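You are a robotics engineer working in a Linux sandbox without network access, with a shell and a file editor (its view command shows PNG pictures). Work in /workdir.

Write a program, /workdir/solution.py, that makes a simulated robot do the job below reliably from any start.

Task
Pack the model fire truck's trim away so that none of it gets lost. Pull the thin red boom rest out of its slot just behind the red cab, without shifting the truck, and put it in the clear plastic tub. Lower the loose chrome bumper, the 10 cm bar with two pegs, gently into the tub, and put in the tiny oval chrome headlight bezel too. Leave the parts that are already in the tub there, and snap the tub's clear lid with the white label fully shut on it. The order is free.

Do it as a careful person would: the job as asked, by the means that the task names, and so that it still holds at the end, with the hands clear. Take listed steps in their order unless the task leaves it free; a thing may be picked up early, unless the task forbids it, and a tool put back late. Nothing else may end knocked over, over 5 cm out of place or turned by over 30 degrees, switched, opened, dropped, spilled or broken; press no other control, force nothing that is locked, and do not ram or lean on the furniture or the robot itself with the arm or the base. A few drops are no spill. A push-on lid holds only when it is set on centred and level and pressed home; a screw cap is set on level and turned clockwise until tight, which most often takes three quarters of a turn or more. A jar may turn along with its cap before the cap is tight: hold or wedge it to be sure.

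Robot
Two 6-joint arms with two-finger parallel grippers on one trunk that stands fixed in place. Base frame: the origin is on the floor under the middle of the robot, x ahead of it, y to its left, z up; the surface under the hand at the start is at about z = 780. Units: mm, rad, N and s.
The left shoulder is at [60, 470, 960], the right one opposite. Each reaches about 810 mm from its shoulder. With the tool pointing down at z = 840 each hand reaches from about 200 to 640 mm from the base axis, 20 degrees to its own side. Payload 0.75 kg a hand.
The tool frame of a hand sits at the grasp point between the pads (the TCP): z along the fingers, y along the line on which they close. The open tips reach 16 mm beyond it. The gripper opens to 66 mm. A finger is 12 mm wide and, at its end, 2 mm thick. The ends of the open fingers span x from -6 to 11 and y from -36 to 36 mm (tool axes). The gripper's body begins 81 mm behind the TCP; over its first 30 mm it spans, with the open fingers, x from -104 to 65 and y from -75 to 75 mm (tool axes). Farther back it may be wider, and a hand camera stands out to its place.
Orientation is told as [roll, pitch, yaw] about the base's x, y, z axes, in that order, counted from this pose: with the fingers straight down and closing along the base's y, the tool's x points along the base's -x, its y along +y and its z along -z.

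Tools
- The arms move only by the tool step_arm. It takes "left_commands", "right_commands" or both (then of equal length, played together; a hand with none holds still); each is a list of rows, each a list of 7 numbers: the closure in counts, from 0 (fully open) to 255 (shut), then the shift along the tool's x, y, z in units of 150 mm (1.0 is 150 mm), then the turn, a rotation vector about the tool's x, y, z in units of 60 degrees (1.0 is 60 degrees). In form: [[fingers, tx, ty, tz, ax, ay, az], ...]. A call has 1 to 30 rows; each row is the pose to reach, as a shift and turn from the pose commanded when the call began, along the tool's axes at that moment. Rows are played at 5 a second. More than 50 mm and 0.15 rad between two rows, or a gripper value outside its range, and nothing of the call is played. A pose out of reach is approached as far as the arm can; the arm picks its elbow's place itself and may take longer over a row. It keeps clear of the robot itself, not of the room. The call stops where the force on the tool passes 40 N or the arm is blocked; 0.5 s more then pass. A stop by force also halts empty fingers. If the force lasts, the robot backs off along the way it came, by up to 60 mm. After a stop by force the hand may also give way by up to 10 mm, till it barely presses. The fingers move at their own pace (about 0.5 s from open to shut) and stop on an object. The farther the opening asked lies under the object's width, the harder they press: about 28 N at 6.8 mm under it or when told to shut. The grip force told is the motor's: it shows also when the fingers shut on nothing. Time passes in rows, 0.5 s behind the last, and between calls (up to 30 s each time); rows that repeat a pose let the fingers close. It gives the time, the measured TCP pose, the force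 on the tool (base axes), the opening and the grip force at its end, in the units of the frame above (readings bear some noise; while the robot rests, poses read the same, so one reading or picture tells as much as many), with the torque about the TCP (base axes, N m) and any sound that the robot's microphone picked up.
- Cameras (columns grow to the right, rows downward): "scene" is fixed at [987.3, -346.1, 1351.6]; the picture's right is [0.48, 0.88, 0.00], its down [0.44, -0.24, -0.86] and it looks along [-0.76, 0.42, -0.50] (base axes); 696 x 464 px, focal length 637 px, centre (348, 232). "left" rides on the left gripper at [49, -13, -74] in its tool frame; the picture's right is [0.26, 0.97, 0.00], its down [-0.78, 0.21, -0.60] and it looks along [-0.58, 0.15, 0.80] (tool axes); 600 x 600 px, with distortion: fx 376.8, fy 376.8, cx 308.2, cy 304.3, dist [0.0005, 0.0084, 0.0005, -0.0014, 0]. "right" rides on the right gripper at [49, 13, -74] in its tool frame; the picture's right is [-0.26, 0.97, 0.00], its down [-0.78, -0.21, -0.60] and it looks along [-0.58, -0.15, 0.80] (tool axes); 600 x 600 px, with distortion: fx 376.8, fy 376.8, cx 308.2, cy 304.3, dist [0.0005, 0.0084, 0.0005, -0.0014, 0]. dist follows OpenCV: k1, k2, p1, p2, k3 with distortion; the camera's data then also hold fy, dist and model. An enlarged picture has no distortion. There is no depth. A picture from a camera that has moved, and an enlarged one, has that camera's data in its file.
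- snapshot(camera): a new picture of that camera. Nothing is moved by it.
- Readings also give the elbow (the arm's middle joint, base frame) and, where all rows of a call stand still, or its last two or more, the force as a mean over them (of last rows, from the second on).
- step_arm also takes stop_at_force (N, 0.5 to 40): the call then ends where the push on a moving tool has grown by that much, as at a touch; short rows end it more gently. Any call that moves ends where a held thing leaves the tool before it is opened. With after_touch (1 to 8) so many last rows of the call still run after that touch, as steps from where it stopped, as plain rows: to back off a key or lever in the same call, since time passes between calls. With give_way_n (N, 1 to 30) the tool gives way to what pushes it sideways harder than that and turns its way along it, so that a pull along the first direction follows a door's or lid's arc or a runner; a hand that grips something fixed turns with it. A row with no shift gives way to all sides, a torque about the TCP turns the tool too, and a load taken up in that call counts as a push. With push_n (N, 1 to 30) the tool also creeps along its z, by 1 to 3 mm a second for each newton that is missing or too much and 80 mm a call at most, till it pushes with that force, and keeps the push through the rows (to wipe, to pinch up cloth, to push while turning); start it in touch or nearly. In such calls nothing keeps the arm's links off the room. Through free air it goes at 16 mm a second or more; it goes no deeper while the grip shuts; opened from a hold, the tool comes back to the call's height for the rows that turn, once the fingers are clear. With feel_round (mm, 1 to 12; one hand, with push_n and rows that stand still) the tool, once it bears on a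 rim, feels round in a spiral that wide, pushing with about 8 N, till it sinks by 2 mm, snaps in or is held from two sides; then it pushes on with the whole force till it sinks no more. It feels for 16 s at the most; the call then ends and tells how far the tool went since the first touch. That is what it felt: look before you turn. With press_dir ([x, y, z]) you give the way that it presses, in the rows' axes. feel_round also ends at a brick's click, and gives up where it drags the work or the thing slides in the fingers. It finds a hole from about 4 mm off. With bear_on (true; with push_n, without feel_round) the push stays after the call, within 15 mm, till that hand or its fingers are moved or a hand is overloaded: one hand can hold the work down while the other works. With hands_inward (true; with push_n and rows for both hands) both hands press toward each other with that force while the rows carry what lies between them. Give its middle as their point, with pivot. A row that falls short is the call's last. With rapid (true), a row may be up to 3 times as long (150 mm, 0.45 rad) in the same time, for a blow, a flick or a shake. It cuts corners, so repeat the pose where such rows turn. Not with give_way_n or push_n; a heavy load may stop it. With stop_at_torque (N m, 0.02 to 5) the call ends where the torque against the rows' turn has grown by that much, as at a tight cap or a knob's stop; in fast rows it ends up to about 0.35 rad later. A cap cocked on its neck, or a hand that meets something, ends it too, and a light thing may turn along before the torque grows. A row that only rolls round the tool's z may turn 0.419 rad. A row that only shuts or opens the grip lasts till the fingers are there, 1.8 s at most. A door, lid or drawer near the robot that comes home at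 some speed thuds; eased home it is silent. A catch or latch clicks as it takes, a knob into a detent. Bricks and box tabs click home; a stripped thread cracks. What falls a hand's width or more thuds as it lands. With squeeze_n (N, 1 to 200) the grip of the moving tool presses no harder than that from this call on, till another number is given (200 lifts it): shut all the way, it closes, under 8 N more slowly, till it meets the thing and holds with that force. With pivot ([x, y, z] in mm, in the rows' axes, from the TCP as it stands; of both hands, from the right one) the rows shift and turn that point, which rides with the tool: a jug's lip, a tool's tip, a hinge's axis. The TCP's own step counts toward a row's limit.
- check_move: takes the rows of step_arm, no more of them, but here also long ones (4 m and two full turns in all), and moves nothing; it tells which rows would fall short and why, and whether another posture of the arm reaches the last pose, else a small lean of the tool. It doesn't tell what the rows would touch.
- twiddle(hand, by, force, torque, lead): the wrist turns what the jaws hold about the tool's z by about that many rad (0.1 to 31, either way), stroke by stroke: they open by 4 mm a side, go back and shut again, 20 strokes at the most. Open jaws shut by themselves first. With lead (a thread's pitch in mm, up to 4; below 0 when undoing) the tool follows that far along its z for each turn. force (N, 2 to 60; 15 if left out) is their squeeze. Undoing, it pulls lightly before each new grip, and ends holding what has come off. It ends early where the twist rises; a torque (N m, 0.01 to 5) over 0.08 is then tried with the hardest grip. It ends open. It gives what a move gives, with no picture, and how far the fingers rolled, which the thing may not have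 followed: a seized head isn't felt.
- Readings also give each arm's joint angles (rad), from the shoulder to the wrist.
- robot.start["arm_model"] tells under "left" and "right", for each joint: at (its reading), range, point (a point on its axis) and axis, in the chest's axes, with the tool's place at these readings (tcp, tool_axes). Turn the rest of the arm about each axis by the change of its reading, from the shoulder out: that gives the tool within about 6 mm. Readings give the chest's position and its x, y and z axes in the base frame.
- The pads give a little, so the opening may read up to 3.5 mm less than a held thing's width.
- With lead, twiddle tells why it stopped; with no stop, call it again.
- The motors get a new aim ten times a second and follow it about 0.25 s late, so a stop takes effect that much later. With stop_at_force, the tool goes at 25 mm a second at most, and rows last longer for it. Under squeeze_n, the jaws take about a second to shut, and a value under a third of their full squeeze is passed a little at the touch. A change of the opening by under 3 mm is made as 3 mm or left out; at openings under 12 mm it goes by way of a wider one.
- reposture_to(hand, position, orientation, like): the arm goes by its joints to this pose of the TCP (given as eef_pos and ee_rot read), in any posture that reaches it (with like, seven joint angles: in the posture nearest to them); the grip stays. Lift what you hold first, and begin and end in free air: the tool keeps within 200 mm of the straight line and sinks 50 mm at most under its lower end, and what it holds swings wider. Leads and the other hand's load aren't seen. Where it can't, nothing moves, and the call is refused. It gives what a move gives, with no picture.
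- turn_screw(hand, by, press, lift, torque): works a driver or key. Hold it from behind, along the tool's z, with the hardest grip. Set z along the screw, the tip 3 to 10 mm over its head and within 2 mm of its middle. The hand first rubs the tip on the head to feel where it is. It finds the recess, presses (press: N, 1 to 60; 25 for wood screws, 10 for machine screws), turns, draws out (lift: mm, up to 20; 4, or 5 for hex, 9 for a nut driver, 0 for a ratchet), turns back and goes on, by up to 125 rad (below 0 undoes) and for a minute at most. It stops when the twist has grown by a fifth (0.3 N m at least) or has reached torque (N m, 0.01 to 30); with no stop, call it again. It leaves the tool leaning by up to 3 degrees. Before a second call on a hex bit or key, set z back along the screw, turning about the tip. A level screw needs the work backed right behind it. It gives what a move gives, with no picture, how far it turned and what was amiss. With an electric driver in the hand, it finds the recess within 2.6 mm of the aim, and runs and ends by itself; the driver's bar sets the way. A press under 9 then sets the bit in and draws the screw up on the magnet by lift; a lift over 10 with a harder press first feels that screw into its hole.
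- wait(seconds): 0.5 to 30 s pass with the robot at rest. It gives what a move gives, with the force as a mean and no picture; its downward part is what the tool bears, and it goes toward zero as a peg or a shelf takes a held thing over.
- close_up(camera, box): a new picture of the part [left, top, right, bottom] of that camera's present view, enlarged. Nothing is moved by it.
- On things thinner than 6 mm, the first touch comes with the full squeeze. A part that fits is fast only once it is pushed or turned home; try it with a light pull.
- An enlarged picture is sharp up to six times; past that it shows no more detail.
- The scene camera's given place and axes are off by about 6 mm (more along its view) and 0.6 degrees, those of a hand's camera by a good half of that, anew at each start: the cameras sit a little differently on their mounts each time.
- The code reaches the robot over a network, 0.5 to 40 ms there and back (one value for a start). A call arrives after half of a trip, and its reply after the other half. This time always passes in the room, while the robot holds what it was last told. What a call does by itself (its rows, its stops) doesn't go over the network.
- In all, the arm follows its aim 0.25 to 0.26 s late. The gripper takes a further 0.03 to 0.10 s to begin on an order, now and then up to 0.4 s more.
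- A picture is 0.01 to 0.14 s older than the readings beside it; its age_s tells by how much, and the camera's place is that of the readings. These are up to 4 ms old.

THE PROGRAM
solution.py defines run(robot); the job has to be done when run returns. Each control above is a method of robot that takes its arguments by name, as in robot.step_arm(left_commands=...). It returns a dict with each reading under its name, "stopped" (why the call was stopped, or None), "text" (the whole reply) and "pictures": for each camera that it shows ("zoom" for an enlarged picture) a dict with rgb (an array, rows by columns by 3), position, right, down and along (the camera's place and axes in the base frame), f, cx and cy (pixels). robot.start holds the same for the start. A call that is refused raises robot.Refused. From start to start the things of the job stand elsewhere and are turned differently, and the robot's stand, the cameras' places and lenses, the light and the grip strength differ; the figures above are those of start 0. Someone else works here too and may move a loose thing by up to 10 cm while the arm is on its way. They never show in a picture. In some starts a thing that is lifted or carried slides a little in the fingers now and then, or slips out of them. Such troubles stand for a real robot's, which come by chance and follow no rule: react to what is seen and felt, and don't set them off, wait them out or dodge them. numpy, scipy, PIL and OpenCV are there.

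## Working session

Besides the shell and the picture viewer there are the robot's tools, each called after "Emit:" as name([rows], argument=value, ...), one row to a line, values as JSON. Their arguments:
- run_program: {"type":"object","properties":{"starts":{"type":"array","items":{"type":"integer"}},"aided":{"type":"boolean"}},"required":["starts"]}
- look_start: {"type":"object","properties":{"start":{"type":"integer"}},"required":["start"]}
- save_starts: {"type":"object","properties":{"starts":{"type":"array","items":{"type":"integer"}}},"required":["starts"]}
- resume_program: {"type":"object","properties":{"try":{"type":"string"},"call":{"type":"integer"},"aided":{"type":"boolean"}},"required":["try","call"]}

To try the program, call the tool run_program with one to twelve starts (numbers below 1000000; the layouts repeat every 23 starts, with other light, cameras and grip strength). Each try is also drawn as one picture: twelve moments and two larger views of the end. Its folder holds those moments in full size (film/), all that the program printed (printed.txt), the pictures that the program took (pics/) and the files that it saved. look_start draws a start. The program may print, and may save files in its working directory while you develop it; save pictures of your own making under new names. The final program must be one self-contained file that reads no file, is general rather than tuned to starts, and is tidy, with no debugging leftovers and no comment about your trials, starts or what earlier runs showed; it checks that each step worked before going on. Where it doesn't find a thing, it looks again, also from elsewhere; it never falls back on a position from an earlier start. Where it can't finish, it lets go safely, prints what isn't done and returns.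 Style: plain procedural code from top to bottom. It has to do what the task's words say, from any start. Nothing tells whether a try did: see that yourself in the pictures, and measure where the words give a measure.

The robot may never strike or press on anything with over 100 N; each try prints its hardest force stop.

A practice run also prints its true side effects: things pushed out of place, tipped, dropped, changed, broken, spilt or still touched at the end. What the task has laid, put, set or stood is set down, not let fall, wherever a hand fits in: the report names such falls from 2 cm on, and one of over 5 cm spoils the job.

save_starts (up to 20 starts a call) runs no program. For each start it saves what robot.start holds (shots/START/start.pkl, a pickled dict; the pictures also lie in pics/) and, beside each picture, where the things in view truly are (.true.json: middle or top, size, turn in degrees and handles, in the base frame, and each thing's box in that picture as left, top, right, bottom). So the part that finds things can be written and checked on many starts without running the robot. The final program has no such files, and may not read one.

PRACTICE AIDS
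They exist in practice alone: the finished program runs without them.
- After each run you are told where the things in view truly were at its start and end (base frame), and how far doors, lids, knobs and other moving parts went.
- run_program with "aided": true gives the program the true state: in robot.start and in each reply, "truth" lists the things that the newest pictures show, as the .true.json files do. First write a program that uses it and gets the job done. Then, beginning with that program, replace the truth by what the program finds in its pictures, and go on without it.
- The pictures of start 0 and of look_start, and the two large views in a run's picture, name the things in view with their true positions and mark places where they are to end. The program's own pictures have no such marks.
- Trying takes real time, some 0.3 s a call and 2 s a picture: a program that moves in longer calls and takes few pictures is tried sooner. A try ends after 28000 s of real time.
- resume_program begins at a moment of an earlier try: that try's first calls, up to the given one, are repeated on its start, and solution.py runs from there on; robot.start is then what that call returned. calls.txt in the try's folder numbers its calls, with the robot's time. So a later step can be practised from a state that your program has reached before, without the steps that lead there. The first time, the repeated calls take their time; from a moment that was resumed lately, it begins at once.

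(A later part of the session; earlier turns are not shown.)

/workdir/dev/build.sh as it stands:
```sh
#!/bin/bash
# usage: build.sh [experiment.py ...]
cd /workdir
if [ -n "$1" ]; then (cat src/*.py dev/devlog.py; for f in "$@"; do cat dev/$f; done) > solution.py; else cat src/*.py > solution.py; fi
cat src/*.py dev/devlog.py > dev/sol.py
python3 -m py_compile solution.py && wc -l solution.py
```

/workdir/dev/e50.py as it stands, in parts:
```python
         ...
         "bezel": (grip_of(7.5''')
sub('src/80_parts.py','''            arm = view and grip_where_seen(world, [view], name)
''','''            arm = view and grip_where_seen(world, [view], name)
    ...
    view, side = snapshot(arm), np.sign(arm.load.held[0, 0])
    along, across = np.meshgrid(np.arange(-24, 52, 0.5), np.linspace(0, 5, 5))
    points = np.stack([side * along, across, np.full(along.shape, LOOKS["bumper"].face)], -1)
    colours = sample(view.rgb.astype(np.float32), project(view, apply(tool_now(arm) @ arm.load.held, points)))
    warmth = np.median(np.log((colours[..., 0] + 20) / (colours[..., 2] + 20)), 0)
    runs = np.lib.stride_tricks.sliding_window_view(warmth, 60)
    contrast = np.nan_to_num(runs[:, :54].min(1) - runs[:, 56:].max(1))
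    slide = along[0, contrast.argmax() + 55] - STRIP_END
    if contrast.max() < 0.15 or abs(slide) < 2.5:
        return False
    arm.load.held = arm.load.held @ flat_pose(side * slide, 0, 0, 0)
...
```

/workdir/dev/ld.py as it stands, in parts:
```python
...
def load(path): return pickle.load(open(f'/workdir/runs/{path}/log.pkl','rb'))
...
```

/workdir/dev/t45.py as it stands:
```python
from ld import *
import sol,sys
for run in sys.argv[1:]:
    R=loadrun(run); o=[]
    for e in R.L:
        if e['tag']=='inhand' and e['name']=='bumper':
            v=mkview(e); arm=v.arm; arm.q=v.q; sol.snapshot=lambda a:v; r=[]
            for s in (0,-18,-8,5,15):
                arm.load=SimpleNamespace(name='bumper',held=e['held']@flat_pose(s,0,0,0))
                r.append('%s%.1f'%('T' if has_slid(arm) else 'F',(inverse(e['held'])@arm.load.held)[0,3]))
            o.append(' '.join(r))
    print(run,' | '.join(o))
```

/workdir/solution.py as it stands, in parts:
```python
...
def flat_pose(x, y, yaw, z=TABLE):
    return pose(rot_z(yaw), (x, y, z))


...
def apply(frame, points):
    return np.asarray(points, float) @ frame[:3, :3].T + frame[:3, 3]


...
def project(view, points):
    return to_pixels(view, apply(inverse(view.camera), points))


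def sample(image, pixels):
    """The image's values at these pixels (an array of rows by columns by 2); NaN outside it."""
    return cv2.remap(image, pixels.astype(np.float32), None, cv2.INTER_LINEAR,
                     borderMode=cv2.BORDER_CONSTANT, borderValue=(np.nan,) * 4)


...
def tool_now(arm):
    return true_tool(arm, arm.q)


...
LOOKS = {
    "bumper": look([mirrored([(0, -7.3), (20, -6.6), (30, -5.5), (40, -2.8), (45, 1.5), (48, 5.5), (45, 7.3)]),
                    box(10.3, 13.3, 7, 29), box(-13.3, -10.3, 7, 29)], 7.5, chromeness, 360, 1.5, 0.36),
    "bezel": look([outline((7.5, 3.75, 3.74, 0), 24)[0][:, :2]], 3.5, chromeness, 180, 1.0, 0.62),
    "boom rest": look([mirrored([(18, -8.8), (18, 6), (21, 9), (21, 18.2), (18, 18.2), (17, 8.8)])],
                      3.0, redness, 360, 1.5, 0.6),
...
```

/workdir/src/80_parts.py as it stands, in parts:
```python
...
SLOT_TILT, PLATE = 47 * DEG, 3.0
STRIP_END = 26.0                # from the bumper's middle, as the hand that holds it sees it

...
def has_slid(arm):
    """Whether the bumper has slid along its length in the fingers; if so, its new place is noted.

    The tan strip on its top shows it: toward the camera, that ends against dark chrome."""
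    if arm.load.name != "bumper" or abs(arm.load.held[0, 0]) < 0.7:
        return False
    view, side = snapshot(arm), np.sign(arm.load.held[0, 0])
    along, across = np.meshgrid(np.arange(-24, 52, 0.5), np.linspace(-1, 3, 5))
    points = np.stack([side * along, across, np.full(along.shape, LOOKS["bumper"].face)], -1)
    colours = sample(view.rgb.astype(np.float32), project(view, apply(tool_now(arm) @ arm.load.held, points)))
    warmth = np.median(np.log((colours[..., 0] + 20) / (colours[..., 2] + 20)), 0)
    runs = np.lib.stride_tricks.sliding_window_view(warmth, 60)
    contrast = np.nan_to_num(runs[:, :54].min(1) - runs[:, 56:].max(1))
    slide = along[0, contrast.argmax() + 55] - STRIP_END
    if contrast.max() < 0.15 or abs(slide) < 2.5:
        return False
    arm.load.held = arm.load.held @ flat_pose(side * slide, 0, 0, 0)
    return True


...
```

```bash
cd /workdir; python3 - <<'EOF'
p='src/80_parts.py'; s=open(p).read()
old=s[s.index('    along, across = np.meshgrid(np.arange(-24, 52, 0.5)'):s.index('    arm.load.held = arm.load.held @ flat_pose(side * slide')]
new='''    along, across = np.meshgrid(np.arange(-24, 52, 0.5), np.linspace(0, 5, 5))
    points = np.stack([side * along, across, np.full(along.shape, LOOKS["bumper"].face)], -1)
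    shown = sample(np.log(view.rgb[..., 0] + np.float32(20)), project(view, apply(tool_now(arm) @ arm.load.held, points)))
    runs = np.lib.stride_tricks.sliding_window_view(np.median(shown, 0), 60)
    contrast = np.nan_to_num(runs[:, :54].min(1) - runs[:, 56:].max(1))
    slide = along[0, contrast.argmax() + 55] - STRIP_END
    if contrast.max() < 0.3 or abs(slide) < 2.5:
        return False
'''
new=new.replace('''    shown = sample(np.log(view.rgb[..., 0] + np.float32(20)), project(view, apply(tool_now(arm) @ arm.load.held, points)))
''','''    red = sample(view.rgb[..., 0].astype(np.float32), project(view, apply(tool_now(arm) @ arm.load.held, points)))
''').replace('np.median(shown, 0)','np.median(np.log(red + 20), 0)')
s=s.replace(old,new).replace('STRIP_END = 26.0 ','STRIP_END = 26.3 ')
open(p,'w').write(s)
EOF
dev/build.sh; cp solution_035.py solution.py; cd dev; python3 t45.py 037_start101{2,3,4,5,6,7}; awk 'length>120' ../src/*.py; for s in 0 1 2 3 4 5 6 7; do echo == 200$s; grep -nE "stow|TRUTH chrome|!!|lay_flat|stray|pack " ../runs/038_start200$s/trace.txt | cut -c1-170 | head -24; done
```

```text
1762 solution.py
037_start1012 F0.0 T-0.3 T-0.3 T-0.3 T-0.3 | F0.0 T-0.3 T-0.3 T-0.3 T-0.3 | F0.0 T-0.3 T-0.3 T-0.3 T-0.3
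037_start1013 F0.0 T0.2 T0.2 T0.2 T0.2 | F0.0 T0.2 T0.2 T0.2 T0.2 | F0.0 T0.2 T0.2 T0.2 T0.2
037_start1014 F0.0 T0.2 T0.2 T0.2 T0.2 | F0.0 T-0.3 T-0.3 T-0.3 T-0.3 | F0.0 T0.2 T0.2 T0.2 T0.2
037_start1015 F0.0 T0.3 T0.3 T0.3 T0.3 | F0.0 T0.8 T0.8 T0.8 T0.8 | F0.0 T0.3 T0.3 T0.3 T0.3
037_start1016 F0.0 T-0.7 T-0.7 T-0.7 T-0.7 | F0.0 T-1.2 T-1.2 T-1.2 T-1.2 | F0.0 T-1.2 T-1.2 T-1.2 T-1.2
037_start1017 F0.0 T0.3 T0.3 T0.3 T0.3 | F0.0 T0.8 T0.8 T0.8 T0.8 | F0.0 T0.3 T0.3 T0.3 T0.3
== 2000
19:  64   133s        TRUTH chrome bumper [444.0, 264.0, 803.0] 13.0 0
22:  68   146s      !! DROPPED at -9
23:  69   150s  stow  left -> False 
24:  74   162s       TRUTH chrome bumper [417.0, 20.0, 796.0] -126.0 120
33:  83   176s   stray_patch  view bumper -> <388.8 116.4 780.0 y171.3 t0.0> 
34:  83   176s   lay_flat  <388.8 116.4 780.0 y171.3 t0.0> -> None 
41:  88   188s   stray_patch  view bumper -> <375.4 -75.5 780.0 y-179.2 t0.0> 
42:  94   207s   lay_flat  <375.4 -75.5 780.0 y-179.2 t0.0> -> None 
56: 147   311s pack  bumper -> True 
== 2001
19:  64   134s        TRUTH chrome bumper [378.0, 181.0, 806.0] -89.0 0
22:  66   139s      TRUTH chrome bumper [451.0, 6.0, 862.0] -64.0 8
24:  72   146s        TRUTH chrome bumper [454.0, 6.0, 796.0] -64.0 8
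28:  76   152s  stow  left -> True 
29:  79   158s       TRUTH chrome bumper [455.0, 3.0, 794.0] -64.0 0
34:  84   166s pack  bumper -> True 
== 2002
19:  66   135s        TRUTH chrome bumper [457.0, 224.0, 800.0] 156.0 1
22:  68   139s      TRUTH chrome bumper [368.0, 12.0, 854.0] 102.0 1
24:  74   146s        TRUTH chrome bumper [368.0, 12.0, 794.0] 102.0 0
28:  78   153s  stow  left -> True 
33:  88   173s pack  bumper -> True 
== 2003
19:  64   132s        TRUTH chrome bumper [349.0, 219.0, 805.0] 176.0 0
22:  67   138s      !! DROPPED at 17
23:  68   138s      TRUTH chrome bumper [372.0, 101.0, 828.0] -163.0 64
24:  71   142s       !! DROPPED at 29
26:  72   146s  stow  left -> False 
28:  75   152s       TRUTH chrome bumper [394.0, 64.0, 800.0] -151.0 90
41:  90   184s   stray_patch  view bumper -> None 
44:  94   194s   stray_patch  view bumper -> None 
58: 146   294s pack  bumper -> True 
== 2004
19:  66   132s        TRUTH chrome bumper [338.0, 272.0, 806.0] -18.0 1
22:  69   139s      !! DROPPED at 15
23:  70   142s  stow  left -> False 
24:  73   146s       TRUTH chrome bumper [355.0, 145.0, 794.0] -169.0 120
41: 101   186s       TRUTH chrome bumper [367.0, 144.0, 799.0] 99.0 90
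54: 123   220s       TRUTH chrome bumper [373.0, 146.0, 799.0] 101.0 90
61: 127   230s   stray_patch  view bumper -> <365.1 145.9 780.0 y99.5 t0.0> 
62: 132   247s   lay_flat  <365.1 145.9 780.0 y99.5 t0.0> -> None 
63: 135   252s      TRUTH chrome bumper [321.0, 128.0, 794.0] -145.0 120
78: 151   276s        TRUTH chrome bumper [322.0, 154.0, 812.0] -55.0 90
81: 154   283s      !! DROPPED at 15
82: 156   292s  stow  left -> False 
83: 161   304s       TRUTH chrome bumper [343.0, 168.0, 792.0] 131.0 0
99: 184   340s        TRUTH chrome bumper [344.0, 167.0, 804.0] 130.0 0
102: 188   352s      !! DROPPED at -13
103: 190   360s  stow  left -> False 
104: 195   372s       TRUTH chrome bumper [387.0, 59.0, 794.0] -75.0 0
115: 205   387s   stray_patch  view bumper -> <437.8 147.5 780.0 y161.4 t0.0> 
116: 209   399s   lay_flat  <437.8 147.5 780.0 y161.4 t0.0> -> None 
123: 215   412s   stray_patch  view bumper -> <446.7 -26.1 780.0 y48.6 t0.0> 
124: 215   412s   lay_flat  <446.7 -26.1 780.0 y48.6 t0.0> -> None 
148: 272   527s pack  bumper -> True 
== 2005
19:  64   123s        TRUTH chrome bumper [390.0, 218.0, 804.0] 62.0 0
22:  68   132s      !! DROPPED at 17
23:  70   138s  stow  left -> False 
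24:  75   151s       TRUTH chrome bumper [383.0, 261.0, 792.0] 33.0 0
38:  96   182s        TRUTH chrome bumper [385.0, 261.0, 806.0] 33.0 1
41: 100   193s      !! DROPPED at 6
42: 102   199s  stow  left -> False 
43: 107   212s       TRUTH chrome bumper [336.0, 266.0, 794.0] -103.0 120
59: 134   254s       TRUTH chrome bumper [339.0, 276.0, 799.0] 153.0 90
70: 148   270s        TRUTH chrome bumper [342.0, 277.0, 812.0] -36.0 90
73: 151   277s      !! DROPPED at 19
74: 152   279s  stow  left -> False 
75: 155   283s       TRUTH chrome bumper [416.0, 183.0, 792.0] 65.0 0
82: 165   302s       TRUTH chrome bumper [359.0, 213.0, 792.0] 65.0 0
98: 187   333s        TRUTH chrome bumper [359.0, 215.0, 805.0] 66.0 0
101: 190   342s      TRUTH chrome bumper [418.0, 83.0, 858.0] -150.0 0
103: 196   349s        TRUTH chrome bumper [419.0, 83.0, 794.0] -149.0 1
107: 200   355s  stow  left -> True 
112: 211   377s pack  bumper -> True 
== 2006
19:  64   132s        TRUTH chrome bumper [372.0, 249.0, 805.0] 58.0 0
22:  66   137s      TRUTH chrome bumper [437.0, 31.0, 858.0] -1.0 0
24:  72   143s        TRUTH chrome bumper [437.0, 29.0, 796.0] -1.0 0
28:  76   150s  stow  left -> True 
29:  79   154s       TRUTH chrome bumper [437.0, 30.0, 794.0] -1.0 0
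34:  84   162s pack  bumper -> True 
== 2007
19:  67   139s        TRUTH chrome bumper [389.0, 283.0, 805.0] -16.0 0
22:  71   148s      !! DROPPED at 20
23:  72   149s  stow  left -> False 
24:  76   157s       TRUTH chrome bumper [418.0, 78.0, 794.0] -103.0 0
33:  85   171s   stray_patch  view bumper -> <400.3 137.2 780.0 y-144.6 t0.0> 
34:  85   171s   lay_flat  <400.3 137.2 780.0 y-144.6 t0.0> -> None 
40:  89   182s   stray_patch  view bumper -> <388.7 129.0 780.0 y-149.6 t0.0> 
41:  89   182s   lay_flat  <388.7 129.0 780.0 y-149.6 t0.0> -> None 
55: 140   284s pack  bumper -> True 
```

```bash
cd /workdir; dev/build.sh trace.py; cat dev/digest.py
```

```text
1889 solution.py
import sys,glob,re
for d in sorted(sum((glob.glob(f'/workdir/runs/{a}*/trace.txt') for a in sys.argv[1:]),[]),key=lambda p:(p.split('/')[-2][:3],int(p.split('start')[1].split('/')[0]))):
    L=open(d).read().split('\n'); o=[]
    g=lambda pat:[m.groups() if len(m.groups())>1 else m.group(1) for l in L for m in [re.search(pat,l)] if m]
    sc=[n[:2]+n[-1]+s[1:] for n,s in g(r'match_closely view ([a-z ]+?) <.*-> \((-?[\d.]+)')]
    print(d.split('/')[-2],'cal@',g(r'^ *(\d+) .*calibrate'),' '.join(sc))
    print('   take',' '.join(f'{a[0]}{n[:2]}:{w}'+('' if r=='True' else '!') for a,n,r,w in g(r' take (\w+) ([a-z ]+?) <.*-> (\w+) .*open ([\d.]+)')),
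      '| afar',''.join('-' if a=='None' else '+' for a in g(r'tub_off_from_afar +-> (\S+)')),'|',''.join(x[0] for x in g(r'tub_in_place.*-> (\w+)')),'insp',''.join(a[0] for a in g(r'inspect_tub  -> (\w+)')))
    ev=[]
    for l in L:
        m=re.search(r'lid_on_tub .*-> (.*)',l)
        if m: ev.append(re.sub(r'\s+',' ',m.group(1)).strip())
        if 'centre_lid' in l: ev.append('NUDGE')
        m=re.search(r'bear_down \w+ \[.*?\] (\d+) ->',l)
        if m: f=m.group(1)
        if 'press_lid' in l: ev.append('P'+f+l.split('-> ')[1][0])
        if 'left the tool' in l: ev.append('SLIP@'+l.split()[0])
        if 'DROPPED' in l: ev.append('DROP@'+l.split()[0])
        if 'force on the tool' in l and '!!' in l: ev.append('FSTOP@'+l.split()[0])
        if 'out of reach' in l: ev.append('REACH@'+l.split()[0])
        if 'set_lid_on' in l: ev.append('SET'+l.split('-> ')[1][0])
        if re.search(r' survey ',l) and int(l.split()[0])>30: ev.append('SURVEY@'+l.split()[0])
        if re.search(r'arrive .*-> False',l): ev.append('arr!'+l.split()[0])
        if re.search(r'(pack|stow) .*-> False',l): ev.append(l.split()[2]+'!'+l.split()[0])
    print('   ',' '.join(ev))
```

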